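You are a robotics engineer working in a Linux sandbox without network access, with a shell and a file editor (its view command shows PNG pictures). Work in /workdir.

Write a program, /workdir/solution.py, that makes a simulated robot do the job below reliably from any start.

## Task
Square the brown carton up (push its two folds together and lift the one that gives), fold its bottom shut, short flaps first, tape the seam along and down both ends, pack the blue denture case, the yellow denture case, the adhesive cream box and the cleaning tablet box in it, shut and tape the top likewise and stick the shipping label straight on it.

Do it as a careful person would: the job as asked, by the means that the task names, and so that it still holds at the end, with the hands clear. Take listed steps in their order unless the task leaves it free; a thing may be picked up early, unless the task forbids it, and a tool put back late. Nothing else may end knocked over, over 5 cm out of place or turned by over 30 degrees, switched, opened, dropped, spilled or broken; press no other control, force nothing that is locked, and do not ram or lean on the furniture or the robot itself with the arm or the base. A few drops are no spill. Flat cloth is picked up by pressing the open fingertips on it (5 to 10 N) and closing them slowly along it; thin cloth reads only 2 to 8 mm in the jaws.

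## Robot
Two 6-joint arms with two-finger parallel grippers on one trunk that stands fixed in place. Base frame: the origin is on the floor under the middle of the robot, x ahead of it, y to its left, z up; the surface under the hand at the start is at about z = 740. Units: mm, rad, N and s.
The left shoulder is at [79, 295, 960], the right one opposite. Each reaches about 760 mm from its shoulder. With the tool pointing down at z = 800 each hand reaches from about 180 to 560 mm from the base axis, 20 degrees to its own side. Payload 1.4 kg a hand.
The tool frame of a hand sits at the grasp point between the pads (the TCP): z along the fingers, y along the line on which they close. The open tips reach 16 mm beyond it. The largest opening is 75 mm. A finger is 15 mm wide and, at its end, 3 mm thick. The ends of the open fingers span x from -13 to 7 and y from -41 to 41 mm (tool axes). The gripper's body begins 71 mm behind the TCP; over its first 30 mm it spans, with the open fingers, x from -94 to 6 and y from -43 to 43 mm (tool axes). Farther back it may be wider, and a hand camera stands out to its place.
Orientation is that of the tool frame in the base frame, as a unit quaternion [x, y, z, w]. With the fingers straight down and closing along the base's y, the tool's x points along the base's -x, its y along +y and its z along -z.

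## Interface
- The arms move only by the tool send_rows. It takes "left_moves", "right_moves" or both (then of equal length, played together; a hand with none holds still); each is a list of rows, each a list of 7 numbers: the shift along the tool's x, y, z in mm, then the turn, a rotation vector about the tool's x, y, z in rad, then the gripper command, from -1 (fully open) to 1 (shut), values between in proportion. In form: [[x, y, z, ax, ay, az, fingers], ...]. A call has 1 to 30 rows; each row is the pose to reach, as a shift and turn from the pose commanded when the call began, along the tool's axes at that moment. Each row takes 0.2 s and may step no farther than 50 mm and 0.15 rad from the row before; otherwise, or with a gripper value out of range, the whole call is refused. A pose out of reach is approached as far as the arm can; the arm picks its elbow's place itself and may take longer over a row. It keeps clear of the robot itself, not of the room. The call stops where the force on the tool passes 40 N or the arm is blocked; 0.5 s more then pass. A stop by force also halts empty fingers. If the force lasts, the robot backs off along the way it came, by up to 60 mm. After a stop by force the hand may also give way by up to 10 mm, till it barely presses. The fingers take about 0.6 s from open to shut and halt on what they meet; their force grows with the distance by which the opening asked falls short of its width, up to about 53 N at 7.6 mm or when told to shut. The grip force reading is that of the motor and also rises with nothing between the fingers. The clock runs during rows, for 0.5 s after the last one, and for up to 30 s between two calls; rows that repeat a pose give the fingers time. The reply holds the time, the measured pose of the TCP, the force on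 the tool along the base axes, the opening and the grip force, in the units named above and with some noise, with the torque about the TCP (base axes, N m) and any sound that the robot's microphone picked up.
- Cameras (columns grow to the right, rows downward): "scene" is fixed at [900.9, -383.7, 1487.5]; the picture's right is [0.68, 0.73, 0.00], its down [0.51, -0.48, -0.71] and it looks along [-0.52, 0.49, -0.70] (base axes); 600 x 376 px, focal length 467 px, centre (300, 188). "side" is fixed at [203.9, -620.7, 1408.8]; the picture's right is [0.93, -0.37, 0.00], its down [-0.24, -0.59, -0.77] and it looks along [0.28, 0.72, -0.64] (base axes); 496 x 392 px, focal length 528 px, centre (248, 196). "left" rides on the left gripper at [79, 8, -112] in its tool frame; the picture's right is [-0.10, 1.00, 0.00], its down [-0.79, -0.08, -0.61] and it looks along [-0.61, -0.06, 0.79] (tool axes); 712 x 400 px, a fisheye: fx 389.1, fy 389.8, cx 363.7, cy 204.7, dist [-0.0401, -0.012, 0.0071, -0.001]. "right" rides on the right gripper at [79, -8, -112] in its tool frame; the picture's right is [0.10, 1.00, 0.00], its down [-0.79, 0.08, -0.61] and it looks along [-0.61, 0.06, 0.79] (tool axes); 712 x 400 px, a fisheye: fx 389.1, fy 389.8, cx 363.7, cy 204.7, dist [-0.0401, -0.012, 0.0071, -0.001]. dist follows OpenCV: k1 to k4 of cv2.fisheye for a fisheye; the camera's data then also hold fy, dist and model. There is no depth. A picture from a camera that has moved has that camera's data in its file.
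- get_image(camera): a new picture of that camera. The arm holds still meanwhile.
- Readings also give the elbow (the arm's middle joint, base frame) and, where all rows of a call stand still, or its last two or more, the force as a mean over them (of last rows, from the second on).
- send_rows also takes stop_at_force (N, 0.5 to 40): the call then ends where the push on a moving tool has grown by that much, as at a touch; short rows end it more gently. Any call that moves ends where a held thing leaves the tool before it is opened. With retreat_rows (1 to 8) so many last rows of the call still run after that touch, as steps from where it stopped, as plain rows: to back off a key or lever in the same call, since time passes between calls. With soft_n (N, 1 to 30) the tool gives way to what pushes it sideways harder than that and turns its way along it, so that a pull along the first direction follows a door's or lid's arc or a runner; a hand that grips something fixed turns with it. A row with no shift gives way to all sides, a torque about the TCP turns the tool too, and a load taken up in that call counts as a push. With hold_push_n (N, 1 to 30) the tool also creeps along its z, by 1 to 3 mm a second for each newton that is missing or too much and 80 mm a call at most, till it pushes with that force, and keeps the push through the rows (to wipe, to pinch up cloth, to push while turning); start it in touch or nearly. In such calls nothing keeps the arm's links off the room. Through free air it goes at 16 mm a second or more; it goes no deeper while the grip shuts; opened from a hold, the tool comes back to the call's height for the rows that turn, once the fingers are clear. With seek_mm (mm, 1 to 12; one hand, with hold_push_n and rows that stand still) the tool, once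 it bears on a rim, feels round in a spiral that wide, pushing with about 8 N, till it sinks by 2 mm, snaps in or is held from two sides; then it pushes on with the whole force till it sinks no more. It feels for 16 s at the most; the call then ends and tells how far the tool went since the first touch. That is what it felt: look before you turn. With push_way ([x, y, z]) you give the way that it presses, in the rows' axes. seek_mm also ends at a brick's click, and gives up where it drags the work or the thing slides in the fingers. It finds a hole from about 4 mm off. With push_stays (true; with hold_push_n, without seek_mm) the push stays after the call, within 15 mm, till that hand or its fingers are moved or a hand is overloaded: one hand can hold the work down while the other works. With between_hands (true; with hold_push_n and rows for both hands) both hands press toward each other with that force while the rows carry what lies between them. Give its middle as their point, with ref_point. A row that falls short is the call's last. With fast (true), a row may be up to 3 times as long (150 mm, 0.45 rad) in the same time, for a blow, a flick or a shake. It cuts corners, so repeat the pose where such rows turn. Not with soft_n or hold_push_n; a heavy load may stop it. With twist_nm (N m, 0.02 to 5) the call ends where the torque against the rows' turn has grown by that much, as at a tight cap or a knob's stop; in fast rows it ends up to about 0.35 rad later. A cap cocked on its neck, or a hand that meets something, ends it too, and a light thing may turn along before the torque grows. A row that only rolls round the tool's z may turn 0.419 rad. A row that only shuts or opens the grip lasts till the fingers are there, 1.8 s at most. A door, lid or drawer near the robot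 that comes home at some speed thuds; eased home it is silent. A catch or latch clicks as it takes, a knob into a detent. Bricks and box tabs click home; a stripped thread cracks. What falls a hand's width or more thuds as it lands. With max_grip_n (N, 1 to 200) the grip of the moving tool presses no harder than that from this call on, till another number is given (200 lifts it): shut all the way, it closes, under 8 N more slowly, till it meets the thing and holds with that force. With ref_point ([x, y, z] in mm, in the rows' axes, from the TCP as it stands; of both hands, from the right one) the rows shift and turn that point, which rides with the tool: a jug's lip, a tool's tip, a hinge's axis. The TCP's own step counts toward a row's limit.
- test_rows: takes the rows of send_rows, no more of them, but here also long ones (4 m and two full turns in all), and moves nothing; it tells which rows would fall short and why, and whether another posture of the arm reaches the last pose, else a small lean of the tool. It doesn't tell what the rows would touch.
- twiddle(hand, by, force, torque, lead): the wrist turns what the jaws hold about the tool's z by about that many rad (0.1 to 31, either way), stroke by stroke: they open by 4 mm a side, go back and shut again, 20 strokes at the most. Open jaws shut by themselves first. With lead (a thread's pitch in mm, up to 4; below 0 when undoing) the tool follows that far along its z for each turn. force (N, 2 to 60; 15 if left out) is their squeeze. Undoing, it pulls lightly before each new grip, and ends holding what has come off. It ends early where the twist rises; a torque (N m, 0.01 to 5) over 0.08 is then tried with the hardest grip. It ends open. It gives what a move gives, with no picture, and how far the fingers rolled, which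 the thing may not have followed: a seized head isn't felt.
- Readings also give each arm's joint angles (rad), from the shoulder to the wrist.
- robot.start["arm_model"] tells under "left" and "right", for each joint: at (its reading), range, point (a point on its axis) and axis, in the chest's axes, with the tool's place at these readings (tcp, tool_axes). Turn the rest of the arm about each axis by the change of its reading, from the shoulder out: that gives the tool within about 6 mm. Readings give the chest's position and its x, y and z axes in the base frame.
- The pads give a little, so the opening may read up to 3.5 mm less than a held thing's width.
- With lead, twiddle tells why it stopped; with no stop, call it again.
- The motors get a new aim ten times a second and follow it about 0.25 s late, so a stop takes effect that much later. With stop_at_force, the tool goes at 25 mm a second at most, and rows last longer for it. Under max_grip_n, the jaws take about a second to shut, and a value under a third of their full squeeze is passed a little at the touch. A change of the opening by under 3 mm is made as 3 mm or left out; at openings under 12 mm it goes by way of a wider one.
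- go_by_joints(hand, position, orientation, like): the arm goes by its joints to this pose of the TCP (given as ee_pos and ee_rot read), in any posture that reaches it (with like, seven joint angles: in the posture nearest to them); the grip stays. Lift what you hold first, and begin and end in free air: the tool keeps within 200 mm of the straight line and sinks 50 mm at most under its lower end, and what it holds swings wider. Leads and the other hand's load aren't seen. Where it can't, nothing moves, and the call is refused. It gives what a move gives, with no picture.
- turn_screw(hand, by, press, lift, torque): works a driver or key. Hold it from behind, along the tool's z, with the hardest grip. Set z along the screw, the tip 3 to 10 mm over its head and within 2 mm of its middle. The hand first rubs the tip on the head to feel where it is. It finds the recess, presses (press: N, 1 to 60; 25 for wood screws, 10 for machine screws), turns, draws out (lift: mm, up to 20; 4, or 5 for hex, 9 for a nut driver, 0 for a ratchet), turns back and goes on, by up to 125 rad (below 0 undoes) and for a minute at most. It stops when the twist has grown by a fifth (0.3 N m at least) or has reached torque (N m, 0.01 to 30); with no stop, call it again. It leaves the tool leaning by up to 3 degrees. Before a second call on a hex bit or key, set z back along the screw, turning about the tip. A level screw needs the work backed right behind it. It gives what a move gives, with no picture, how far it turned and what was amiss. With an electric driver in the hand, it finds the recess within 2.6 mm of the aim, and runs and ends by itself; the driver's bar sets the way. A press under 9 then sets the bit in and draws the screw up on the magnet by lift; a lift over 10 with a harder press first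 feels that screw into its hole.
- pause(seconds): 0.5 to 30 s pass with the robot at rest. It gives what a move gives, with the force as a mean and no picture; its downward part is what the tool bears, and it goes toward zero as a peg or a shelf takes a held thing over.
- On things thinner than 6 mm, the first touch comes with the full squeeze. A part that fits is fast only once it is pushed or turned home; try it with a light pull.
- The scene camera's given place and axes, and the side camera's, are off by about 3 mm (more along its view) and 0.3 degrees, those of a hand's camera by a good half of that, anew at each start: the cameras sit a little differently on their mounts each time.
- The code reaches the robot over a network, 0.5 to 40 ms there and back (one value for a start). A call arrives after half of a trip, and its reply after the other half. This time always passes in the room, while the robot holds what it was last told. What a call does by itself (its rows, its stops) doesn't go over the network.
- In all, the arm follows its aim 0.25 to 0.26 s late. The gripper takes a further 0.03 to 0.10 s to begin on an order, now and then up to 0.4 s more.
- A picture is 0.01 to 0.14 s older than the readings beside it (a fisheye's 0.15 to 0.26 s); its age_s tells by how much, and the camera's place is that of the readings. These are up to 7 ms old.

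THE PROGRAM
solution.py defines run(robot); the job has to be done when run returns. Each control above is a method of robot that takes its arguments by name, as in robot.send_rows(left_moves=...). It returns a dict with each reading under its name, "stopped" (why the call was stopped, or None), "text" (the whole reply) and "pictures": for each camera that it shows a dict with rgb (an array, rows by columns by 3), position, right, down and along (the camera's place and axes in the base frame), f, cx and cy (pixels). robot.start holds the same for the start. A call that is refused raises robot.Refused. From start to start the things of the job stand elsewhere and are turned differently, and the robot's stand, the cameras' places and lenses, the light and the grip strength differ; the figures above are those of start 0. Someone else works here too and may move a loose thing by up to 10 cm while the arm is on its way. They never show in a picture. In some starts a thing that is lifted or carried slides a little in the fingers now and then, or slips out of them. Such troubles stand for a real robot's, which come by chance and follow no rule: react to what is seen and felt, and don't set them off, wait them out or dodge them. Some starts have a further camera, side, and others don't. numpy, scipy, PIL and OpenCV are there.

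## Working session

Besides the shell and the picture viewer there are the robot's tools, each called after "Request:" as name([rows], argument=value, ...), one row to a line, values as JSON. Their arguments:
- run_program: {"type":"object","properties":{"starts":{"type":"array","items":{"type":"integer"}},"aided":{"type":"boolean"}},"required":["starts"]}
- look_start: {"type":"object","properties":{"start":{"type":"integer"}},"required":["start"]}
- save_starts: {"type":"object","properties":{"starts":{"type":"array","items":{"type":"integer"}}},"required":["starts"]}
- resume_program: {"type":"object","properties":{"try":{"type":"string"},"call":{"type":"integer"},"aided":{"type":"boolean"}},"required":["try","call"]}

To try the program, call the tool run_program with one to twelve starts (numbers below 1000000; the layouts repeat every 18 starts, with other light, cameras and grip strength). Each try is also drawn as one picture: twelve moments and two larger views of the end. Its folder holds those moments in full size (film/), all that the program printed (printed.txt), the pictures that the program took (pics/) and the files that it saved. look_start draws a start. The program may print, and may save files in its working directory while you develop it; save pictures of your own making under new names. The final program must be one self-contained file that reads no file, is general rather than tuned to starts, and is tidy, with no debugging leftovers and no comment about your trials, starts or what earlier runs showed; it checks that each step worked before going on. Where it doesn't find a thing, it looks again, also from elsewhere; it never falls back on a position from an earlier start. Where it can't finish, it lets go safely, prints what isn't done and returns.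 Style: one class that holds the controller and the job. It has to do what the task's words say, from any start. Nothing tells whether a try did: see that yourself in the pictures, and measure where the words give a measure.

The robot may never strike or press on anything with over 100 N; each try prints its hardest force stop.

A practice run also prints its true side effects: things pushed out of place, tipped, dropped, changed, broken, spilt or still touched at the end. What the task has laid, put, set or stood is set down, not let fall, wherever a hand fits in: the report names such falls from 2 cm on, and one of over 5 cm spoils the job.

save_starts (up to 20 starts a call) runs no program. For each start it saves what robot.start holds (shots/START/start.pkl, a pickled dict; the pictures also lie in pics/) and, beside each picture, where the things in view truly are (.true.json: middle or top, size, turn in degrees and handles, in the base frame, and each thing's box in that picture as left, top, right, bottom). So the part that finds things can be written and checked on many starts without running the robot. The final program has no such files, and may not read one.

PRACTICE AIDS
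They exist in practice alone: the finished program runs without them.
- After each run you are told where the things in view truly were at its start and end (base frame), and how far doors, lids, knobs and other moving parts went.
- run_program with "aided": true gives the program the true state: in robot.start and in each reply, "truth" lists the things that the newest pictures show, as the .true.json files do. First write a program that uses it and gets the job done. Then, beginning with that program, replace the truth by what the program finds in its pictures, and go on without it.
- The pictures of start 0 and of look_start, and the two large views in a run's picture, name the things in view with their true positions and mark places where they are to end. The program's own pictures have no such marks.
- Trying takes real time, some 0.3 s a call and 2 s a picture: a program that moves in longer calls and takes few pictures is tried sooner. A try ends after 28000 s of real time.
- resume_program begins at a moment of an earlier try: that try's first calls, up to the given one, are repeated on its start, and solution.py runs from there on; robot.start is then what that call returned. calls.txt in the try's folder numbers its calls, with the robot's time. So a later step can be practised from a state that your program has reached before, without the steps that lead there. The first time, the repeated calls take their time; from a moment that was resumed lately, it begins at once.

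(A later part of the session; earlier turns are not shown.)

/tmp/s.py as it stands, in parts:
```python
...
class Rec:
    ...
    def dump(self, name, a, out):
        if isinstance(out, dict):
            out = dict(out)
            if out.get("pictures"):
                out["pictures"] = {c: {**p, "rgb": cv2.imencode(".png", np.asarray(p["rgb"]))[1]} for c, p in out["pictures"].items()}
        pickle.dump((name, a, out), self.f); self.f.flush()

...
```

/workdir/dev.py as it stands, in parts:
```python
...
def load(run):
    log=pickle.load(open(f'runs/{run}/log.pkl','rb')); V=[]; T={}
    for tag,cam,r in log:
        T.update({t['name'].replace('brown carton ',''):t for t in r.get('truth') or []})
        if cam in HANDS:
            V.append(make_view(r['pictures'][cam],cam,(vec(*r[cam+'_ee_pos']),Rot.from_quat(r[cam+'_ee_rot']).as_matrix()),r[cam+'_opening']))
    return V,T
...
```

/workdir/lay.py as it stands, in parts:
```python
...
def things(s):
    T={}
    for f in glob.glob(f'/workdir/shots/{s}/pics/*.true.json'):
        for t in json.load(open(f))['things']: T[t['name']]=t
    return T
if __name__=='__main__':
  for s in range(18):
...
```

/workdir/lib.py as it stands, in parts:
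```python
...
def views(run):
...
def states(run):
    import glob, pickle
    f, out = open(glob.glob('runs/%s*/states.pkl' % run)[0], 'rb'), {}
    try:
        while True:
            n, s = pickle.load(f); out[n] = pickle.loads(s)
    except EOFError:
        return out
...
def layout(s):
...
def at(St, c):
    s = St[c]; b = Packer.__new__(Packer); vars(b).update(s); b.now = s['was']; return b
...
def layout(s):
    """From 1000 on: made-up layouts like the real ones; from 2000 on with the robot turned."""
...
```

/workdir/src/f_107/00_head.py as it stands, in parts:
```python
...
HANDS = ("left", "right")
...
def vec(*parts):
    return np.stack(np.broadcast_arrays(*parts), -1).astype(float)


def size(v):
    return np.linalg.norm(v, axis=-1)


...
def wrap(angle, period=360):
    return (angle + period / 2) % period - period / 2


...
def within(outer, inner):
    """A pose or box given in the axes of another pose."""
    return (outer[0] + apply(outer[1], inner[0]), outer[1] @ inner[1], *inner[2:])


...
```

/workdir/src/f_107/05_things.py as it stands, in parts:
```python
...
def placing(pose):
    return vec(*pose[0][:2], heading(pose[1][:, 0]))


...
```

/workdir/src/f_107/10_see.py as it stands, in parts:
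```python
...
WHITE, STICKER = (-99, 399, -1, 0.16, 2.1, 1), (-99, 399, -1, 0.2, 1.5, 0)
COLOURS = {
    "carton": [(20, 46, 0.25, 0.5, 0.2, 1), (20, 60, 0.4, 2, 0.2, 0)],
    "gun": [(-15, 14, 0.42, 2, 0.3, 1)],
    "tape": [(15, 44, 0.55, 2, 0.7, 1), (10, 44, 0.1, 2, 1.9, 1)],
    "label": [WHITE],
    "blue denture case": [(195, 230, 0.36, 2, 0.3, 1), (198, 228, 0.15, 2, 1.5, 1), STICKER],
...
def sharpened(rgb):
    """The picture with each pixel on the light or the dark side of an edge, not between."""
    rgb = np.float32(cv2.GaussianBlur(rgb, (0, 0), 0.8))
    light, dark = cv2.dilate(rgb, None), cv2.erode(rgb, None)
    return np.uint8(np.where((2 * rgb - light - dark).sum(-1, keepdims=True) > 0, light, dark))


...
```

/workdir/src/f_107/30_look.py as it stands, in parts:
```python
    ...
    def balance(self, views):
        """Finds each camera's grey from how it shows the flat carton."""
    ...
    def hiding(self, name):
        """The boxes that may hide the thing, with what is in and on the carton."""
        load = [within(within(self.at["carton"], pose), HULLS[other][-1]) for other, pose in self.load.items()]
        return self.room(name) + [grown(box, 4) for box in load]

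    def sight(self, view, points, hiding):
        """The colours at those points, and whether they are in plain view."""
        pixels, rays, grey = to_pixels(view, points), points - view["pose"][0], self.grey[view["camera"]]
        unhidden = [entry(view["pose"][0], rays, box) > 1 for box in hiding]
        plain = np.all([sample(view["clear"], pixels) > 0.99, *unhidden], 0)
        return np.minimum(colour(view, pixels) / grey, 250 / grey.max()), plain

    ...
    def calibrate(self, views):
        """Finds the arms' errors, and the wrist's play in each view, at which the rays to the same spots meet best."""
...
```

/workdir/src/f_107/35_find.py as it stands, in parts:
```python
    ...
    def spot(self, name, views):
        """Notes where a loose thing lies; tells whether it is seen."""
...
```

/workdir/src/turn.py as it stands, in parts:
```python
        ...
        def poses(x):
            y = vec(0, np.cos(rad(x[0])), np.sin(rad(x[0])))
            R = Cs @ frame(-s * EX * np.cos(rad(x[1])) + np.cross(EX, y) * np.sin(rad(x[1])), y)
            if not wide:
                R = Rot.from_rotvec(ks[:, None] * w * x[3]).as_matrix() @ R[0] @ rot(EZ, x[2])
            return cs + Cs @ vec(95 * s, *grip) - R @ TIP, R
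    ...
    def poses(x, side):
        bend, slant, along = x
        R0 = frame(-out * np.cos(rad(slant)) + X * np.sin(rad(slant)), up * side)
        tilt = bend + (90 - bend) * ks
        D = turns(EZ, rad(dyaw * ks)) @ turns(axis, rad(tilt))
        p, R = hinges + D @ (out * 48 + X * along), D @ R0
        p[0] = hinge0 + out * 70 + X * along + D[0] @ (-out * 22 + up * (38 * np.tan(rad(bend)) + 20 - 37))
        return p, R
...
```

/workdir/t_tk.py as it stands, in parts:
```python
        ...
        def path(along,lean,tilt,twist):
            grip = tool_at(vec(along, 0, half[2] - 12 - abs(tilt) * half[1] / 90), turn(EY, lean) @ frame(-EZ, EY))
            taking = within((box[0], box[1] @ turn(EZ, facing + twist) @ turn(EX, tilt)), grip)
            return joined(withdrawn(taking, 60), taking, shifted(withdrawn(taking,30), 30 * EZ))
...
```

```bash
cd /workdir; sed -n 1,120p f/05_things.py; cat t_col.py | head -40; ls runs/*/views.pkl | wc -l; ls runs/*/rec.pkl
```

```text
# The carton's axes: x along its long walls, z toward the end that is worked on. It is 190 by 140 and 96 high, and its
# flaps are 70 long. TUBE is its half size with all flaps straight.
FACINGS = (0, 90, 180, 270)
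TUBE = vec(97, 72, 118)


def hinge(facing, angle):
    """The hinge of the upper flap that faces that way, folded in by the angle: x out of the flap, z to its rim."""
    crease = vec(70, 0, 48) if facing % 180 else vec(95, 0, 44.5)
    return within((0, turn(EZ, facing)), (crease, turn(EY, np.negative(angle))))


def flap(carton, facing, angle):
    return within(within(carton, hinge(facing, angle)), (vec(0, 0, 35), EYE, vec(1.75, 95 if facing % 180 else 67, 35)))


def on_flap(carton, facing, angle, along, out):
    return within(within(carton, hinge(facing, angle)), (vec(3, along, out), EYE))[0]


def flap_grip(carton, facing, angle, slant, along, out=52, side=-1):
    """The jaws round a flap, the fingers slanting along its hinge. side tells which way round they are."""
    axes = frame(vec(0, sin(slant), -cos(slant)), times(np.sign(side), EX))
    return within(within(carton, hinge(facing, angle)), (vec(0, along, out), axes))


def holder_skew(carton):
    """How far the right hand, holding the seam shut, turns from square across it to suit its wrist."""
    (x, y, z), yaw = np.moveaxis(carton[0], -1, 0), heading(carton[1][..., 0])
    return np.clip(np.clip(yaw, 4 + y / 11, 151 - 0.16 * x - 0.07 * z - ((y - 70) / 42) ** 2) - yaw, -10, 20)


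def across_seam(carton, along, out=0, up=0, lean=38):
    """The right hand's fingers lying across the seam, or drawn out from there. They roll a little to ease the wrist."""
    seam = within(carton, level(along, 0, holder_skew(carton), 46))
    heel, axes = within(seam, (vec(0, 16 - out, up), frame(vec(0, sin(lean), -cos(lean)), EX)))
    excess = np.clip(solve("right", tool_at(heel, axes))[0][..., 5] - 107, 0, lean / 2 - 11)
    return tool_at(heel, axes @ turn(EZ, -excess), HEEL)


def body(carton, above=48):
    """The standing carton's box from the table up to that height over its middle."""
    below = carton[0][..., 2].max() - TABLE
    return within(carton, (vec(0, 0, (above - below) / 2), EYE, vec(97, 72, (above + below) / 2)))


# The tape gun's axes: x toward its roller, y toward its roll, z up as it lies.
ROLLER = vec(142, -47, 0)
GUN_WEIGHT = 4.7
GUN_SPHERES = np.array([(x, -15, 0, 18) for x in (-140, -112, -84, -56)]
                       + [(35, 12, 0, 56), (-20, -15, -10, 22), (95, -30, -22, 12), (125, -25, 0, 14)]
                       + [(142, -47, z, 13) for z in (-17, 0, 17)])
DROOPED_ROLLER = np.array([(120, -25, -60, 14), (132, -47, -75, 13)])

# The roller's way over the carton: along, up, the gun's slope, and its push along and up.
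SEAM = {
    "near end": [(-135, 70, 82, 0, 0), (-122, 12, 82, 0, 0), (-111, 12, 82, 0, 0),
                 (-110, 12, 82, 4.5, 0), (-110, 42, 88, 4.5, 0)],
    "near top": [(-111, 42, 88, 0, 0), (-118, 48, 88, 0, 0), (-112, 73, 88, 0, 0), (-86, 73, 88, 0, 0),
                 (-84, 64, 88, 0, 0), (-84, 63, 88, 0, -5), (-40, 63, 85, 0, -5)],
    "top": [(86, 63, 42, 0, -6), (86, 64, 42, 0, 0)],
    "far end": [(97, 71, 40, 0, 0), (121, 64, 36, 0, 0), (121, 40, 36, 0, 0), (111, 38, 36, 0, 0),
                (110, 38, 36, -4.5, 0), (110, 12, 36, -4.5, 0)],
    "cut": [(112, 12, 62, -4, 0)],
}


def gun_grip(facing):
    """The jaws round the gun's handle, with the hand's camera toward the roller (1) or away from it (-1)."""
    return vec(-54 + 10 * facing, -16.5, -4 - 3 * facing), frame(-EZ, -facing * EY)


def gun_on(carton, along, up, slope, swing):
    """The gun with its roller at that place over the seam. Toward the ends it swings sideways, to ease the arm."""
    axes = turn(EZ, swing * along / 110) @ frame(EY, vec(-sin(slope), 0, cos(slope)))
    return within(carton, tool_at(vec(along, 0, up), axes, ROLLER))


GOODS = {"blue denture case": vec(78, 58, 36), "yellow denture case": vec(78, 58, 36),
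         "cleaning tablet box": vec(70, 45, 34), "adhesive cream box": vec(105, 30, 24)}
# Where each lies in the carton: along, across, the height under it, its turn, and its play lengthwise.
SLOTS = dict(zip(GOODS, ((53, 0, -42, 90, 20), (-28, -29, -42, 0, 5), (-28, 34, -42, 0, 5), (-17, 0, -6, 90, 5))))
# How far a grip may be off a box's middle, and how far it may lean, tilt and twist.
NEAT_GRIP, LOOSE_GRIP = (15, 45, 6, 12), (26, 62, 16, 26)
SPREAD = -15  # where the long flaps rest once they are bent outward
CORNERS = vec(*np.meshgrid((-1, 1), (-1, 1), (-1, 1), indexing="ij")).reshape(8, 3)
BULKS = {None: np.zeros((0, 4)), "gun": np.vstack([GUN_SPHERES, DROOPED_ROLLER]),
         **{name: np.c_[CORNERS * (whole / 2 - 8), np.full(8, 12)] for name, whole in GOODS.items()}}


def spheres_at(path, spheres):
    return path[0][..., None, :] + spheres[:, :3] @ back(path[1]), spheres[:, 3]


def way_out(name, pose):
    """How far a thing has to slide along x and y before it can rise, where it lies under the trunk."""
    x, y = np.mgrid[0:61:5, 0:61:5].reshape(2, -1, 1)
    room = clearance(spheres_at(shifted(pose, vec(x, y, vec(25, 50, 75))), BULKS[name]), TRUNK)
    best = np.argmax(least(room, -5) - np.hypot(x, y)[:, 0] / 10)
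    return x[best, 0], y[best, 0]


def walls(carton):
    """The open carton's sides and flaps."""
    boxes = []
    for facing in FACINGS:
        long = facing % 180 > 0
        side = vec(1, 0, -48), EYE, vec(2, 97 if long else 72, 48)
        boxes += [within(within(carton, hinge(facing, 0)), side), flap(carton, facing, SPREAD * long)]
    return boxes


def resting(place, axes, half):
    """A tilted box with its lowest corner at the place's height."""
    return place + times(apply(np.abs(axes), half)[..., 2], EZ), axes


LABEL_SPOT = vec(0, 0, 50), EYE
from lib import *
np.set_printoptions(precision=2)
D = {}; cast = []
for s in range(18):
    b = layout(s); st = shot(s)
    boxes = dict(b.things); boxes['carton'] = within(b.flat, (vec(0, 0, 6), EYE, vec(112, 160, 6))); boxes['label'] = (*b.label, vec(55, 36, 1.5))
    boxes['feeder'] = within(b.label, (vec(26, 0, -38), EYE, vec(57, 58, 36))); del boxes['gun'], boxes['wall']
    if 'red tape gun' in truth(s): boxes['handle'] = within(b.gun, (vec(-90, -15, -11), EYE, vec(60, 9, 16))); boxes['roll'] = within(b.gun, (vec(35, 12, 0), EYE, vec(42, 42, 24)))
    for n in GOODS: boxes[n] = grown(boxes[n], vec(-6, -5, 0))
    boxes['table'] = within(b.bench, (vec(30, 0, -5), EYE, vec(190, 400, 5)))
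    for c, p in st['pictures'].items():
        v = view_of(p); h, w = v['rgb'].shape[:2]; px = vec(*np.meshgrid(np.arange(0, w, 2), np.arange(0, h, 2))).reshape(-1, 2); rays = np.float32(to_rays(v, px))
        d = np.array([entry(v['pose'][0], rays, x)[0] for x in boxes.values()]); who = np.where(np.isfinite(d.min(0)), d.argmin(0), -1)
        for hand in HANDS:
            sp = b.spheres(hand, (vec(*st[hand + '_ee_pos']), Rotation.from_quat(st[hand + '_ee_rot']).as_matrix()), 75); o = sp[0][0] - v['pose'][0]
            near = rays @ o.T; who[((size(o) ** 2 - near ** 2 < (sp[1] + 12) ** 2) & (near > sp[1] + 30)).any(1)] = -1
        rgb = cv2.GaussianBlur(v['rgb'].astype(np.float32), (0, 0), 0.8)[::2, ::2].reshape(-1, 3)
        t = rgb[who == len(boxes) - 1]
        if len(t) < 200: continue
        grey = np.median(t / t.mean(1, keepdims=True), 0); lum = np.median(t.mean(1)); cast.append((s, c, *grey, lum))
        hsv = cv2.cvtColor((rgb / grey)[None].astype(np.float32), cv2.COLOR_RGB2HSV)[0]; hsv[:, 0] = (hsv[:, 0] + 40) % 360 - 40; hsv[:, 2] /= lum
        for k, n in enumerate(boxes):
            if (who == k).sum() > 25: D.setdefault((n, c in HANDS), []).append(np.percentile(hsv[who == k], [25, 50, 75], axis=0))
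for n, d in sorted(D.items()):
    d = np.array(d); print(n, len(d), *[np.r_[np.percentile(d[:, 0, k], 8), np.percentile(d[:, 1, k], [5, 50, 95]), np.percentile(d[:, 2, k], 92)].round(2 if k else 0) for k in range(3)])
c = np.array([x[2:] for x in cast]); print(np.percentile(c, [0, 10, 50, 90, 100], axis=0))
37
runs/104_start303/rec.pkl
runs/107_start307/rec.pkl
runs/107_start308/rec.pkl
runs/107_start309/rec.pkl
runs/107_start310/rec.pkl
runs/107_start314/rec.pkl
runs/107_start315/rec.pkl
runs/107_start318/rec.pkl
runs/107_start319/rec.pkl
runs/107_start321/rec.pkl
runs/107_start323/rec.pkl
runs/107_start336/rec.pkl
runs/107_start339/rec.pkl
```

```bash
cd /workdir; export OMP_NUM_THREADS=1; nohup sh -c 'for s in 307 308 310 314 315 318 319 321 323 336; do python3 replay.py src/dev_107.py runs/107_start$s; done' > /tmp/rp_all.txt 2>&1 &
sleep 1; ls runs/*/views.pkl | cut -d/ -f2 | tr '\n' ' '; echo; sed -n 120,256p f/05_things.py; sed -n 1,20p runs/107_start309/dbg.txt
```

```text
083_start18 083_start19 083_start21 083_start22 083_start25 083_start27 083_start30 083_start31 083_start33 084_start18 084_start19 084_start20 084_start21 084_start22 084_start24 084_start33 085_start19 085_start21 085_start23 085_start24 085_start26 085_start28 086_start19 086_start23 086_start26 088_start61 089_start84 090_start93 091_start102 091_start138 091_start91 096_start174 099_start267 104_start303 106_start303 107_start307 107_start309 107_start339 
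LABEL_SPOT = vec(0, 0, 50), EYE
LABEL_GRIPS = (0, 45), (-50, 50), (-1, 1)


def label_grip(label, pitch, yaw, side, off, up):
    """The jaws above and below the label's near end. The label's x points to its far end."""
    axes = turn(EY, pitch) @ turn(EZ, yaw) @ frame(EX, times(np.sign(side), EZ))
    return within(label, tool_at(vec(-41 - off, 0, up), axes))


def peeling(label, pitch, yaw, side):
    """The jaws' way onto the label, and off the feeder with it."""
    up = vec(80, 0, 0, 0, 25, 110) + sin(pitch) * vec(0, 0, 0, 21, 21, 0)
    return label_grip(label, pitch + vec(15, 0, 0, 0, 15, 15), yaw, side, vec(30, 45, 0, -2, -5, -30), up)


def sticking(carton, *grip):
    """The jaws' way down to the shut carton with the label, and off the label's end."""
    return label_grip(within(carton, LABEL_SPOT), *grip, vec(-70, -45, -8, 0, 50), vec(120, 70, 25, 8, 8))


# What stands round the work, in the axes of the bench: the room's wall, its door's lever and the leaflet on its easel.
FURNITURE = {"wall": (vec(0, 898, 400), EYE, vec(2000, 500, 1000)),
             "lever": (vec(-355, 385, 281), EYE, vec(80, 28, 18)),
             "leaflet": within((vec(329, 75, 133), turn(EY, 35)), (vec(100, 0, 0), EYE, vec(108, 216, 168)))}
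BENCH_EDGE = -165
# The edges of the bench and of the mat on it: their ends, and the direction across them.
BENCH_RIMS = [(np.linspace(*ends, 30), across) for *ends, across in (
    ((-165, -410, 0), (-165, -10, 0), EX), ((-165, 0, 0), (-165, 400, 0), EX), ((-160, -420, 0), (440, -420, 0), EY),
    ((-160, 405, 0), (340, 405, 0), EY), ((447, -410, 0), (447, -140, 0), EX))]


def level(x, y, yaw, z=TABLE):
    return vec(x, y, z), turn(EZ, yaw)


def placing(pose):
    return vec(*pose[0][:2], heading(pose[1][:, 0]))


def apart(one, other):
    """How far two poses differ, in mm and degrees together."""
    return np.hypot(size(one[0] - other[0]), 2 * size(spun(one[1] @ back(other[1]))))


def between(first, last, share):
    return first[0] + times(share, last[0] - first[0]), spin(times(share, spun(last[1] @ back(first[1])))) @ first[1]


def strides(path, step, swing):
    """How many steps of that length, or of that turn, each leg of the path takes."""
    places, axes = path
    return np.maximum(size(np.diff(places, axis=0)) / step, size(spun(axes[1:] @ back(axes[:-1]))) / swing)


def outline(path, half, count=5):
    """Points along the edges of a box that goes along the path."""
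    lattice = itertools.product(np.linspace(-1, 1, count), repeat=3)
    points = np.array([point for point in lattice if sorted(np.abs(point))[1] == 1])
    return spheres_at(rows(path), np.c_[points * half, np.zeros(len(points))])


def clearance(spheres, boxes):
    return least(*(box_gap(spheres, box).min((-1, -2)) for box in boxes))


def box_room(path, half, boxes):
    """How far a box that goes along the path stays from those boxes."""
    corners = np.hstack([outline(box[:2], box[2], 2)[0] for box in boxes]), 0
    return least(clearance(outline(path, half, 7), boxes), clearance(corners, [(*path, half)]))


def panels(carton, shear=0, upper=(0, 0, 0, 0), lower=(0, 0, 0, 0)):
    """The walls and flaps of a carton that is out of square by the shear, with the flaps folded in by those angles."""
    boxes = []
    for facing, *angles in zip(FACINGS, upper, lower):
        long = facing % 180 > 0
        middle = turn(EZ, facing + shear * long)[..., 0] * (70 if long else 95)
        wall = within(carton, (middle, turn(EZ, facing + shear * (not long))))
        boxes.append(within(wall, (vec(1.75, 0, 0), EYE, vec(1.75, 95 if long else 70, 48))))
        for end, angle in zip((1, -1), angles):
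            crease = within(wall, (vec(0, 0, end * (48 if long else 44.5)), turn(EY, -end * np.asarray(angle))))
            boxes.append(within(crease, (vec(1.75, 0, 35 * end), EYE, vec(1.75, 95 if long else 64, 35))))
    return boxes


def lying(flat, angle):
    """The carton on a long wall, with its bottom toward the robot, opened by the angle from where it lay flat."""
    return within(flat, (vec(0, 70 - 70 * cos(angle), 3.5 + 70 * sin(angle)), frame(-EX, EZ)))


def flat_under(x, y, yaw, angle=2):
    """Where the carton lay flat, from where its middle is."""
    return within(level(x, y, yaw), (vec(0, 70 * cos(angle) - 70, 0), EYE))


def flat_panels(x, y, yaw, angle=2):
    return panels(lying(flat_under(x, y, yaw, angle), angle), angle - 90)


# For squaring: the corner of each hand that lies in its fold, and the jaws' opening.
FOLD_SPOT = {"left": vec(7, -3, 16), "right": vec(7, -13, 16)}
FOLD_JAWS = {"left": 0, "right": 26}


def at_fold(flat, hand, along, lean, angle=2, slide=0, out=0, up=0):
    """The hand at its fold, or that far out of it and over it, when the carton has opened by the angle."""
    if hand == "left":
        point, lean = vec(along, 165 - slide + out + 0 * angle, 3.2 + up), (lean[0], lean[1] - least(slide / 6, 20))
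    else:
        point = vec(along, -25 - 140 * cos(angle) - slide - out, 4.4 + 140 * sin(angle) + up)
    return within(flat, tool_at(point, turn(EX, lean[1]) @ leaning(lean[0], 0, 0), FOLD_SPOT[hand]))


# The boxes that bear each thing's colour, and the height at which it lies.
CASE = [(np.zeros(3), EYE, vec(*half, 18)) for half in ((39, 19), (35.5, 25.5), (29, 29))]
SHAPES = {
    "gun": ([(vec(x, -16.5, 0), EYE, vec(16.2, 10.3, 15.5)) for x in (-137, -104.5, -72, -39.5)]
            + [(vec(35, 9.5, 25), turn(EZ, yaw), vec(34, 14, 1)) for yaw in (0, 45, 90, 135)], 29),
    "tape": ([(ROLLER - 6 * EX, EYE, vec(16, 9, 24))], 29),
    "label": ([(np.zeros(3), EYE, vec(57, 38, 0.3))], 75),
    "blue denture case": (CASE, 18),
    "yellow denture case": (CASE, 18),
    "cleaning tablet box": ([(np.zeros(3), EYE, vec(35, 22.5, 17))], 17),
    "adhesive cream box": ([(11.5 * EZ, EYE, vec(52.5, 15, 0.5))], 12),
}
# The boxes that the arms keep clear of. The label's first is its feeder.
HULLS = {
    "gun": [(vec(-87, -16, 0), EYE, vec(67, 12, 18)), (vec(35, 10, 0), EYE, vec(53, 53, 29)),
            (vec(115, -35, 0), EYE, vec(40, 25, 29))],
    "label": [(vec(26, 0, -37), EYE, vec(59, 60, 38)), *SHAPES["label"][0]],
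    **{name: [(np.zeros(3), EYE, whole / 2)] for name, whole in GOODS.items()},
}


def shape(name, pose):
    return [within(pose, box) for box in SHAPES[name][0]]
pairs 11170 4513 0.30
flat q98
offset scene [-3.2 -4.7  0. ] 0.88
offset side [ 2.5 -1.9  0. ] 0.88
  seen 94 label q95
  seen 94 gun q98
  seen 94 blue d q99
  seen 94 yellow q99
  seen 94 cleani q52
  seen 94 adhesi q99
  seen 94 carton q100
  seen 101 cleani q20
  seen 108 cleani q53
  seen 115 cleani q31
  seen 122 cleani q52
STAGE 122 187s the carton doesn't come square
squaring [ 20.   10.5   0.3 110.3  10.2 -30.   15.6  20. ] 6.0
  seen 129 carton q95
own [ 0.8 -0.7]
raised 0.0 1.8 [-0.1  0.3 -0.1] [1.6 1.1 1.8]
```

```bash
cd /workdir; for d in runs/09[6-9]_* runs/10*_*; do [ -f $d/dbg.txt ] && echo $d $(grep -m7 -E "^flat|seen" $d/dbg.txt | grep -o -E "(label|gun|blue d|yellow|cleani|adhesi|flat) q-?[0-9]+" | sed 's/ d//; s/ q/=/'); done 2>/dev/null | cut -c6- | tail -75
```

```text
096_start144 label=93 gun=96 blue=98 yellow=96 cleani=79 adhesi=97
096_start145 label=98 gun=98 blue=99 yellow=98 cleani=88 adhesi=98
096_start146 label=92 gun=98 blue=99 yellow=98 cleani=89 adhesi=99
096_start147 label=95 gun=98 blue=99 yellow=96 cleani=86 adhesi=99
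096_start148 label=96 gun=97 blue=99 yellow=95 cleani=95 adhesi=99
096_start151 label=96 gun=98 blue=99 yellow=98 cleani=77 adhesi=98
096_start152 label=96 gun=98 blue=97 yellow=96 cleani=99 adhesi=99
096_start153 label=94 gun=98 blue=99 yellow=96 cleani=80 adhesi=98
096_start156 label=90 gun=96 blue=99 yellow=94 cleani=98 adhesi=99
096_start157 label=94 gun=98 blue=99 yellow=97 cleani=88 adhesi=99
096_start159 label=95 gun=97 blue=98 yellow=96 cleani=97 adhesi=98
096_start174 label=94 gun=93 blue=99 yellow=97 cleani=86 adhesi=99
097_start149 label=96 gun=98 blue=99 yellow=98 cleani=89 adhesi=99
097_start150 label=94 gun=96 blue=99 yellow=97 cleani=95 adhesi=99
097_start154 label=96 gun=98 blue=99 yellow=98 cleani=76 adhesi=98
097_start155 label=95 gun=98 blue=97 yellow=96 cleani=56 adhesi=99
097_start158 label=94 gun=98 blue=99 yellow=98 cleani=74 adhesi=99
097_start160 label=97 gun=97 blue=99 yellow=97 cleani=84 adhesi=99
097_start161 label=95 gun=97 blue=97 yellow=96 cleani=74 adhesi=99
097_start164 label=96 gun=97 blue=99 yellow=97 cleani=97 adhesi=99
097_start165 label=94 gun=97 blue=99 yellow=98 cleani=86 adhesi=99
097_start175 label=95 gun=98 blue=99 yellow=97 cleani=89 adhesi=99
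097_start192 label=95 gun=94 blue=99 yellow=97 cleani=95 adhesi=99
097_start210 label=93 gun=95 blue=99 yellow=98 cleani=84 adhesi=99
098_start162 label=91 gun=96 blue=97 yellow=97 cleani=67 adhesi=96
098_start163 label=94 gun=98 blue=99 yellow=97 cleani=97 adhesi=99
098_start166 label=94 gun=98 blue=99 yellow=96 cleani=94 adhesi=99
098_start169 label=94 gun=99 blue=99 yellow=97 cleani=95 adhesi=98
098_start170 label=96 gun=96 blue=96 yellow=97 cleani=98 adhesi=99
098_start177 label=93 gun=98 blue=98 yellow=97 cleani=97 adhesi=98
098_start182 label=97 gun=97 blue=99 yellow=98 cleani=96 adhesi=99
098_start183 label=96 gun=97 blue=99 yellow=99 cleani=62 adhesi=99
098_start193 label=95 gun=98 blue=99 yellow=96 cleani=95 adhesi=99
098_start201 label=95 gun=98 blue=99 yellow=98 cleani=90 adhesi=99
098_start228 label=94 gun=95 blue=99 yellow=98 cleani=84 adhesi=99
098_start246 label=90 gun=94 blue=99 yellow=97 cleani=94 adhesi=99
099_start252 flat=95 label=94 gun=96 blue=98 yellow=97 cleani=80 adhesi=97
099_start253 flat=98 label=96 gun=98 blue=99 yellow=98 cleani=74 adhesi=99
099_start254 flat=98 label=96 gun=98 blue=99 yellow=97 cleani=99 adhesi=99
099_start255 flat=99 label=97 gun=98 blue=99 yellow=99 cleani=52 adhesi=99
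099_start256 flat=98 label=94 gun=98 blue=99 yellow=96 cleani=94 adhesi=99
099_start257 flat=99 label=96 gun=96 blue=99 yellow=97 cleani=94 adhesi=99
099_start258 flat=98 label=94 gun=98 blue=99 yellow=99 cleani=91 adhesi=99
099_start259 flat=97 label=93 gun=98 blue=99 yellow=97 cleani=86 adhesi=98
099_start260 flat=97 label=94 gun=95 blue=97 yellow=98 cleani=76 adhesi=99
099_start264 flat=95 label=93 gun=92 blue=98 yellow=98 cleani=70 adhesi=99
099_start265 flat=98 label=96 gun=98 blue=99 yellow=96 cleani=93 adhesi=99
099_start267 flat=97 label=94 gun=97 blue=98 yellow=97 cleani=75 adhesi=98
100_start279 flat=98 label=95 gun=98 blue=99 yellow=97 cleani=89 adhesi=98
100_start285 flat=98 label=94 gun=98 blue=99 yellow=98 cleani=95 adhesi=99
100_start286 flat=97 label=96 gun=97 blue=98 yellow=97 cleani=78 adhesi=99
104_start303 flat=98 label=94 gun=98 blue=99 yellow=97 cleani=83 adhesi=99
106_start303 gun=97 gun=88
107_start307
107_start309 flat=98 label=95 gun=98 blue=99 yellow=99 cleani=52 adhesi=99
107_start339 flat=97 label=94 gun=97 blue=98 yellow=97 cleani=76 adhesi=98
```

```bash
cd /workdir; cat > t_see.py <<'EOF'
"""Perception bench on stored survey views: t_see.py name gain [runs]"""
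from lib import *
import pickle, os, glob, io
def survey(run):
    s=int(run.split('start')[1]); V=views(run)
    hand=[v for v in V if v['camera'] in HANDS][2:30]
    b=layout(s%18); b.keep=lambda v:0; b.judge=lambda *a:0; b.load={}
    cache='runs/%s/poses.pkl'%run
    if not os.path.exists(cache):
        St=states(run); b.home=St[hand[-1]['call']].get('home',b.home); b.calibrate(hand); pickle.dump([v['pose'] for v in hand],open(cache,'wb'))
    for v,p in zip(hand,pickle.load(open(cache,'rb'))): v['pose']=p
    fixed=[v for v in V if v['camera'] not in HANDS and hand[-1]['call']<v['call']<hand[-1]['call']+8][:2]
    return b,hand,fixed
def lit(V,g):
    out=[]
    for v in V:
        v=dict(v); v['rgb']=np.clip(v['rgb']*g,0,255).astype(np.uint8); v['planes']=cv2.split(sharpened(v['rgb'])); out.append(v)
    return out
if __name__=='__main__':
    n='cleaning tablet box'; ims=[]
    for run in sys.argv[1:]:
        try: b,H,F=survey(run)
        except Exception as e: print(run,'skip',repr(e)); continue
        b.balance(H+F); pose=b.at[n]; out=[run]
        for cam in 'left','right','scene','side':
            R=[]
            for v in H+F:
                if v['camera']==cam:
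                    pts=within(pose,(vec(*np.mgrid[-24:25:4,-15:16:3],17).reshape(-1,3),EYE))[0]
                    rgb,plain=b.sight(v,pts,b.hiding(n)); R.append(rgb[plain])
            if R and len(np.vstack(R))>20:
                hsv=cv2.cvtColor(np.float32(np.vstack(R))[None],cv2.COLOR_RGB2HSV)[0]; out+=[cam[:2],(np.median(hsv,0)*(1,100,10)).round().astype(int)]
        print(*out,flush=True)
EOF
export OMP_NUM_THREADS=1; time python3 t_see.py $(ls runs/*/views.pkl | cut -d/ -f2 | grep -v -E "^(106|107_start3(07|08|1|2|36))") 2>&1 | grep -v pairs; cat /tmp/rp_all.txt
```

```text
083_start18 le [265  18  30] ri [266  16  31] sc [268  19  27] si [263   0  24]
083_start19 le [257  23  36] ri [258  22  35] si [260  22  36]
083_start21 le [261  19  34] ri [275  13  34] sc [261  21  34] si [272  14  32]
083_start22 le [261  21  34] ri [261  21  33] sc [277  11  33] si [255  23  38]
083_start25 le [277   0  27] ri [267  16  31] sc [280   9  29] si [295   3  31]
083_start27 le [265  17  33] ri [270  15  31] sc [264  19  33]
083_start30 le [256  24  37] ri [267  17  33] sc [258  23  36] si [259  23  35]
083_start31 le [261  21  34] ri [261  22  33] sc [274  12  31] si [259  20  35]
083_start33 le [270   8  30] ri [273   7  29] sc [287  10  31] si [274   9  33]
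084_start18 le [265  19  30] ri [266  15  31] sc [269  17  29] si [270   1  25]
084_start19 le [258  22  35] ri [258  22  36] si [260  22  36]
084_start20 le [283  10  32] ri [267  18  31] sc [ 0  0 27]
084_start21 le [263  18  35] ri [268  15  34] sc [262  20  33] si [273  14  32]
084_start22 le [260  21  35] ri [261  21  33] sc [277  10  34] si [255  24  39]
084_start24 le [289   8  31] ri [275  13  31] sc [261  30  16] si [269  14  34]
084_start33 le [272   4  29] ri [266   7  30] sc [287  11  31] si [272   9  33]
085_start19 le [257  22  35] ri [258  22  36] si [260  22  36]
085_start21 le [264  18  35] ri [268  16  34] sc [262  20  33] si [273  14  32]
085_start23 le [265  18  33] ri [263  20  32] sc [274  14  32] si [266  16  34]
085_start24 le [289   9  32] ri [274  13  31] sc [260  31  16] si [269  14  34]
085_start26 le [262  19  34] ri [262  20  33]
085_start28 le [262  19  35] ri [262  20  33] sc [267  18  33]
086_start19 le [258  22  35] ri [259  21  35] si [260  22  36]
086_start23 le [263  20  33] ri [265  18  31] sc [274  14  32] si [266  16  34]
086_start26 le [261  20  35] ri [261  20  33]
088_start61 le [270  15  33] ri [268  17  29] sc [264  20  30] si [263  17  33]
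089_start84 le [262  19  34] ri [267  16  32] si [266  18  32]
090_start93 le [264  17  33] ri [262  19  36] sc [260  21  34] si [271  14  32]
091_start102 le [258  22  36] ri [268  17  32]
091_start138 le [270  16  32] ri [278   7  29] sc [299   9  31] si [255   1  27]
091_start91 le [279   9  30] ri [278   9  30] sc [ 0  0 28] si [288  10  31]
096_start174 le [262  17  35] ri [277  14  29]
099_start267 le [283  10  31] ri [275  12  31] sc [281  10  31]
104_start303 le [287  10  33] ri [264  18  35] sc [268  16  34]
107_start309 le [267   4  30] ri [267   2  30] sc [ 0  0 31] si [245   0  29]
107_start339 le [279   6  30] ri [264  16  33] sc [261  19  35] si [180   0  28]
107_start307 same 1167 calls, worst 0 left 0
real	4m24.468s
user	4m10.631s
sys	0m13.360s
```

```bash
cd /workdir; cat > t_see2.py <<'EOF'
from t_see import *
n='cleaning tablet box'; base=COLOURS[n][:1]
OPT={'old':base,'A':base+[STICKER],'B':base+[(244,325,0.01,2,2.3,1),STICKER],'C':base+[(244,325,0.01,2,2.3,1),STICKER,(-99,399,-1,0.1,2.3,0.3)]}
res={}
for run in sys.argv[1:]:
    b,H0,F0=survey(run); true=placing(b.at[n]); out=[run[4:]]
    for g in 1,1.3:
        H,F=lit(H0,g),lit(F0,g); b.balance(H+F)
        for k,c in OPT.items():
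            COLOURS[n]=c; b.at.pop(n,0); b.things.pop(n,0); cream=b.things.pop('adhesive cream box'); Q=[]; b.judge=lambda name,q:Q.append(q)
            b.spot(n,H); e=placing(b.at[n])-true; b.things['adhesive cream box']=cream
            out+=['%s %2d %3.0f %3.0f'%(k,100*Q[0],size(e[:2]),abs(wrap(e[2],180)))]
        out+=['|']
    print(*out,flush=True)
EOF
export OMP_NUM_THREADS=1; time python3 t_see2.py 107_start309 107_start339 083_start25 084_start33 091_start91 099_start267 091_start138 084_start24 086_start19 104_start303; cat /tmp/rp_all.txt
```

```text
start309 old 63   4   0 A 98   4   0 B 98   4   1 C 98   4   0 | old 38  38  79 A 74  13  85 B 74  13  85 C 74  13  85 |
start339 old 76   2   0 A 98   2   0 B 99   3   0 C 97   3   0 | old 57   2   0 A 66  15  88 B 66  15  88 C 66  15  88 |
start25 old 80   4   0 A 98   4   0 B 98   4   0 C 98   4   0 | old 54   4   1 A 98   4   0 B 98   4   0 C 98   4   0 |
start33 old 70   2   1 A 99   2   1 B 99   2   1 C 97   2   1 | old 57   2   1 A 68  17  90 B 68  17  90 C 99   2   0 |
start91 old 50  10  85 A 99   5   0 B 99   5   0 C 98   5   0 | old 51   6   1 A 71   9  85 B 71   9  85 C 70   9  85 |
start267 old 76   3   0 A 98   3   0 B 99   3   0 C 98   3   0 | old 56   3   0 A 66  16  89 B 66  16  89 C 98   3   0 |
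start138 old 77   4   1 A 99   4   1 B 99   5   0 C 93   5   1 | old 61   4   2 A 99   4   0 B 99   5   0 C 97   5   0 |
start24 old 79   1   0 A 99   1   1 B 99   1   1 C 99   1   1 | old 55   2   0 A 99   1   0 B 99   1   0 C 99   1   0 |
start19 old 99   5   0 A 99   5   0 B 99   5   0 C 98   5   0 | old 63   5   1 A 99   5   0 B 99   5   0 C 98   5   0 |
start303 old 55  15  86 A 99   2   1 B 99   2   0 C 97   2   0 | old 61   1   0 A 99   2   0 B 99   2   1 C 97   2   1 |
107_start307 same 1167 calls, worst 0 left 0
107_start308 same 1037 calls, worst 0 left 0
107_start310 same 1103 calls, worst 0 left 0
107_start314 same 1033 calls, worst 0 left 0
real	1m42.096s
user	1m38.743s
sys	0m1.150s
```

```bash
cd /workdir; python3 t_rec.py 107_start339 160 182 | cut -c1-200;  python3 t_rec.py 107_start339 788 806 | cut -c1-200; sed -n 1,85p f/60_gun.py
```

```text
160 233.6 send_ {'left_': 5, 'max_g': 25} ('l', [295.0, 336.9, 765.9], [0.2, -0.7, 1.5], 22.0, 26.2) 
161 235.1 send_ {'left_': 5, 'max_g': 38} ('l', [295.0, 337.0, 765.9], [0.4, 0.3, 3.1], 22.0, 31.3) 
162 236.6 send_ {'left_': 5, 'max_g': 200} ('l', [295.0, 337.0, 765.9], [-0.5, -0.2, 2.3], 21.8, 52.3) 
163 237.3 send_ {'left_': 1} ('l', [298.4, 337.6, 782.8], [1.6, -0.8, -7.5], 21.8, 52.7) 
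164 238.0 send_ {'left_': 1} ('l', [301.5, 337.2, 802.5], [1.8, 0.6, -7.0], 21.8, 52.8) 
165 238.7 send_ {'left_': 1} ('l', [297.5, 337.2, 819.4], [0.2, -0.3, -6.9], 21.8, 52.1) 
166 239.4 send_ {'left_': 1} ('l', [299.3, 337.0, 836.6], [2.2, -0.5, -5.4], 21.8, 52.9) 
167 244.4 send_ {'left_': 17} ('l', [295.7, 382.4, 838.6], [0.0, -0.1, -2.6], 21.8, 52.3) 
168 245.1 send_ {'left_': 1} ('l', [295.7, 382.4, 830.2], [0.7, 0.0, -2.2], 21.8, 52.6) 
169 245.8 send_ {'left_': 1} ('l', [293.9, 381.7, 814.9], [0.3, -0.3, -2.6], 21.8, 52.5) 
170 246.7 send_ {'left_': 1} ('l', [294.0, 382.0, 800.4], [3.4, 1.8, -3.0], 21.8, 52.5) 
171 247.4 send_ {'left_': 1} ('l', [293.0, 381.9, 786.0], [-0.7, -0.1, -2.0], 21.8, 52.0) 
172 248.1 send_ {'left_': 1} ('l', [292.6, 382.7, 771.6], [-0.5, -0.1, -2.7], 21.8, 52.9) 
173 249.0 send_ {'left_': 1} ('l', [289.7, 382.5, 768.8], [-0.3, 0.0, -0.7], 21.8, 52.9) stopped in row 1 (left hand): 
174 249.7 go_by {'hand': 'left'} 
175 250.4 go_by {'hand': 'right'} 
176 251.9 send_ {'left_': 5, 'max_g': 200} ('l', [289.0, 383.2, 768.2], [-0.6, -0.8, 1.7], 55.8, 0.0) 
177 253.4 send_ {'left_': 5} ('l', [291.8, 383.1, 837.3], [2.7, 1.4, -1.6], 55.8, 0.1) 
178 257.5 send_ {'right': 11} ('r', [247.7, -130.2, 1055.0], [3.4, -1.3, 1.3], 74.7, 0.0) 
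179 263.7 send_ {'left_': 22} ('l', [189.7, 38.2, 936.1], [0.2, -0.8, 0.6], 74.9, 0.0) 
180 264.4 send_ {'left_': 1} ('l', [199.7, 32.4, 925.5], [-1.9, 0.7, 1.9], 74.9, 0.1) 
181 265.1 send_ {'left_': 1} ('l', [210.4, 24.5, 917.2], [-1.1, -0.4, 2.3], 74.9, 0.1) 
182 265.8 send_ {'left_': 1} ('l', [220.6, 20.3, 907.5], [-0.7, 1.5, 1.2], 74.9, 0.1) 
788 1123.0 send_ {'left_': 16} ('l', [332.2, 279.0, 912.4], [1.1, 0.4, 1.2], 55.1, 0.0) 
789 1126.5 send_ {'left_': 15} ('l', [300.9, 376.6, 838.2], [1.3, -0.9, -1.2], 55.1, 0.1) 
790 1127.5 pause {'secon': 0.5} 
791 image left
792 1128.3 send_ {'left_': 1} ('l', [299.8, 375.0, 838.2], [2.4, 2.2, 0.1], 55.1, 0.2) 
793 1129.0 send_ {'left_': 1} ('l', [300.3, 376.6, 826.1], [-0.2, -0.1, 3.2], 55.1, 0.1) 
794 1129.8 send_ {'left_': 1} ('l', [299.3, 374.9, 810.9], [-0.2, 1.1, 0.9], 55.1, 0.0) 
795 1130.5 send_ {'left_': 1} ('l', [298.9, 375.0, 797.2], [-0.7, -0.2, 1.6], 55.1, 0.0) 
796 1132.4 send_ {'left_': 7} ('l', [300.2, 375.9, 768.5], [-2.3, 0.4, 5.8], 54.9, 0.2) 
797 1138.7 send_ {'left_': 5, 'max_g': 7} ('l', [301.1, 375.6, 768.4], [-2.7, 0.4, 6.0], 27.5, 3.8) 
798 1140.2 send_ {'left_': 5, 'max_g': 14} ('l', [300.9, 375.6, 768.5], [-0.7, 0.9, 5.3], 26.3, 9.1) 
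799 1141.2 send_ {'left_': 5, 'max_g': 25} ('l', [301.4, 375.9, 769.4], [-0.2, -1.6, 0.6], 22.0, 26.9) stopped in row 3 (left hand): 
800 1142.0 go_by {'hand': 'left'} 
801 1142.7 go_by {'hand': 'right'} 
802 1144.2 send_ {'left_': 5, 'max_g': 38} ('l', [301.2, 376.0, 769.2], [0.1, 1.3, 3.8], 22.0, 31.8) 
803 1145.7 send_ {'left_': 5, 'max_g': 200} ('l', [301.3, 375.7, 769.2], [0.6, 1.0, 2.9], 22.0, 52.7) 
804 1146.4 send_ {'left_': 1} ('l', [301.2, 374.1, 785.5], [-0.7, -0.2, -8.9], 22.0, 52.2) 
805 1147.2 send_ {'left_': 1} ('l', [303.8, 377.1, 804.9], [1.8, -0.7, -6.9], 22.0, 52.6) 
806 1147.9 send_ {'left_': 1} ('l', [299.5, 376.5, 820.5], [-2.5, -1.4, -4.9], 22.0, 52.4) 

    # The tape gun

    def gun_reach(self, gun, *facings):
        """How much room the left hand has to take the gun those ways round."""
        grips = joined(*(withdrawn(within(gun, gun_grip(facing)), vec(0, 70)) for facing in facings))
        return self.gaps(self.spheres("left", grips, 55), self.room("gun"), table=TABLE - 20).min(-1)

    def take_gun(self, facing):
        def plan():
            if self.gun_reach(self.at["gun"], facing) < -18:
                raise RuntimeError("the tape gun is out of reach")
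            return "left", 55, withdrawn(within(self.at["gun"], gun_grip(facing)), vec(70, 30, 0))

        for _ in range(4):
            _, path = self.approach("gun", plan)
            self.follow(15, left=row(path, [0, 1]))
            self.move(5, left=row(path, 2))
            self.show("at gun", "l", self.at["gun"])  #DEV
            for squeeze in 7, 14, 25, 38, 200:  # by degrees, so that the heavy gun comes straight without a jolt
                self.jaws("left", 0, max_grip_n=squeeze)
            high = (self.pose("left")[0] - self.goal["left"][0]) * EZ
            self.hold("left", "gun", shifted(inverse(gun_grip(facing)), high))
            out = way_out("gun", self.at["gun"])
            say("out", out) if any(out) else 0  #DEV
            self.follow(18, left=shifted(row(path, 2), vec(*out, vec(4, 70) if any(out) else 70)))
            if self.grips("left"):
                return
            self.hold("left", None)
            self.move(left=row(path, 0))
            self.seek("gun")
        raise RuntimeError("the tape gun can't be taken")

    def check_gun(self, views):
        """Sees with the hand's own camera how far the gun has slid in the jaws, and with the other's how its roller
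        has swung. Tells whether it sits well enough for taping."""
        def seat(slid, sunk, swung):
            return within((vec(slid, 0, sunk), turn(EY, swung)), self.seat["left"])

        def seen(name, *off):
            return shape(name, within(self.pose("left"), seat(*off)))

        if not self.grips("left"):
            raise RuntimeError("the tape gun has left the jaws")
        own, other = ([{**view, "clear": view["clear nearby"]}] for view in views[:2])
        (slid, *_), quality = self.fit("gun", lambda *off: seen("gun", *off), (0, 0, 0), (12, 6, 12), own, [])
        slid *= quality > FAINT
        first = quality  #DEV
        fits = (self.fit("tape", lambda swung: seen("tape", slid, 0, swung), [guess], [span], other, [])
                for guess, span in ((0, 7), (-19, 12)))
        swung = next((found[0] for found, quality in fits if quality > GLIMPSED), 0)
        if abs(swung) < 6:
            self.hold("left", "gun", seat(slid, 0, swung))
        g, t = within(self.pose("left"), self.seat["left"]), TRUTH.get("red tape gun")  #DEV
        e0, e1 = ((vec(*t["centre"]) - g[0]) @ g[1], (vec(*t["handles"][0]) - g[0]) @ g[1]) if t else (EX, -EX)  #DEV
        say("  held", self.calls, slid, "q%d" % (100 * first), swung, "true x", e0[0] - 2.4, "roller", e0[2] + (e0[2] - e1[2]) * 142 / (e0[0] - e1[0]))  #DEV
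        return abs(swung) < 6

    def ready_gun(self):
        """Lays the gun where the left hand can take it the other way round, as it must for taping."""
        def score(*where):
            gun = within(self.bench, level(*where, SHAPES["gun"][1]))
            laid = spheres_at(gun, GUN_SPHERES)
            spare = least(self.gun_reach(gun, 1, -1), clearance(laid, self.room("gun")),
                          self.on_bench(spheres_at(gun, GUN_SPHERES[3:])), 15)
            aside = ((laid[0] - self.bench[0]) @ self.bench[1][:, 1]).min((-1, -2))
            return spare + aside / 10

        if self.gun_home is None or self.gun_reach(self.at["gun"], 1) < -4:
            where, _ = search(score, (-110, 80), (150, 340), (-90, -10))
            self.stage("gun rest %s %d" % (where, search.best))  #DEV
            self.take_gun(-1)
            self.gun_home = self.gun_home or self.at["gun"]
            self.lay("left", within(self.bench, level(*where, SHAPES["gun"][1])))

    def return_gun(self):
        self.stage("return gun")  #DEV
        self.take_gun(-1)
        self.lay("left", self.gun_home)
        self.seek("gun")
        if apart(self.at["gun"], self.gun_home) > 25:
            raise RuntimeError("the tape gun isn't back in its place")

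    def taping_room(self, carton, swing):
        """How much room the gun and the left arm have along the seam."""
```

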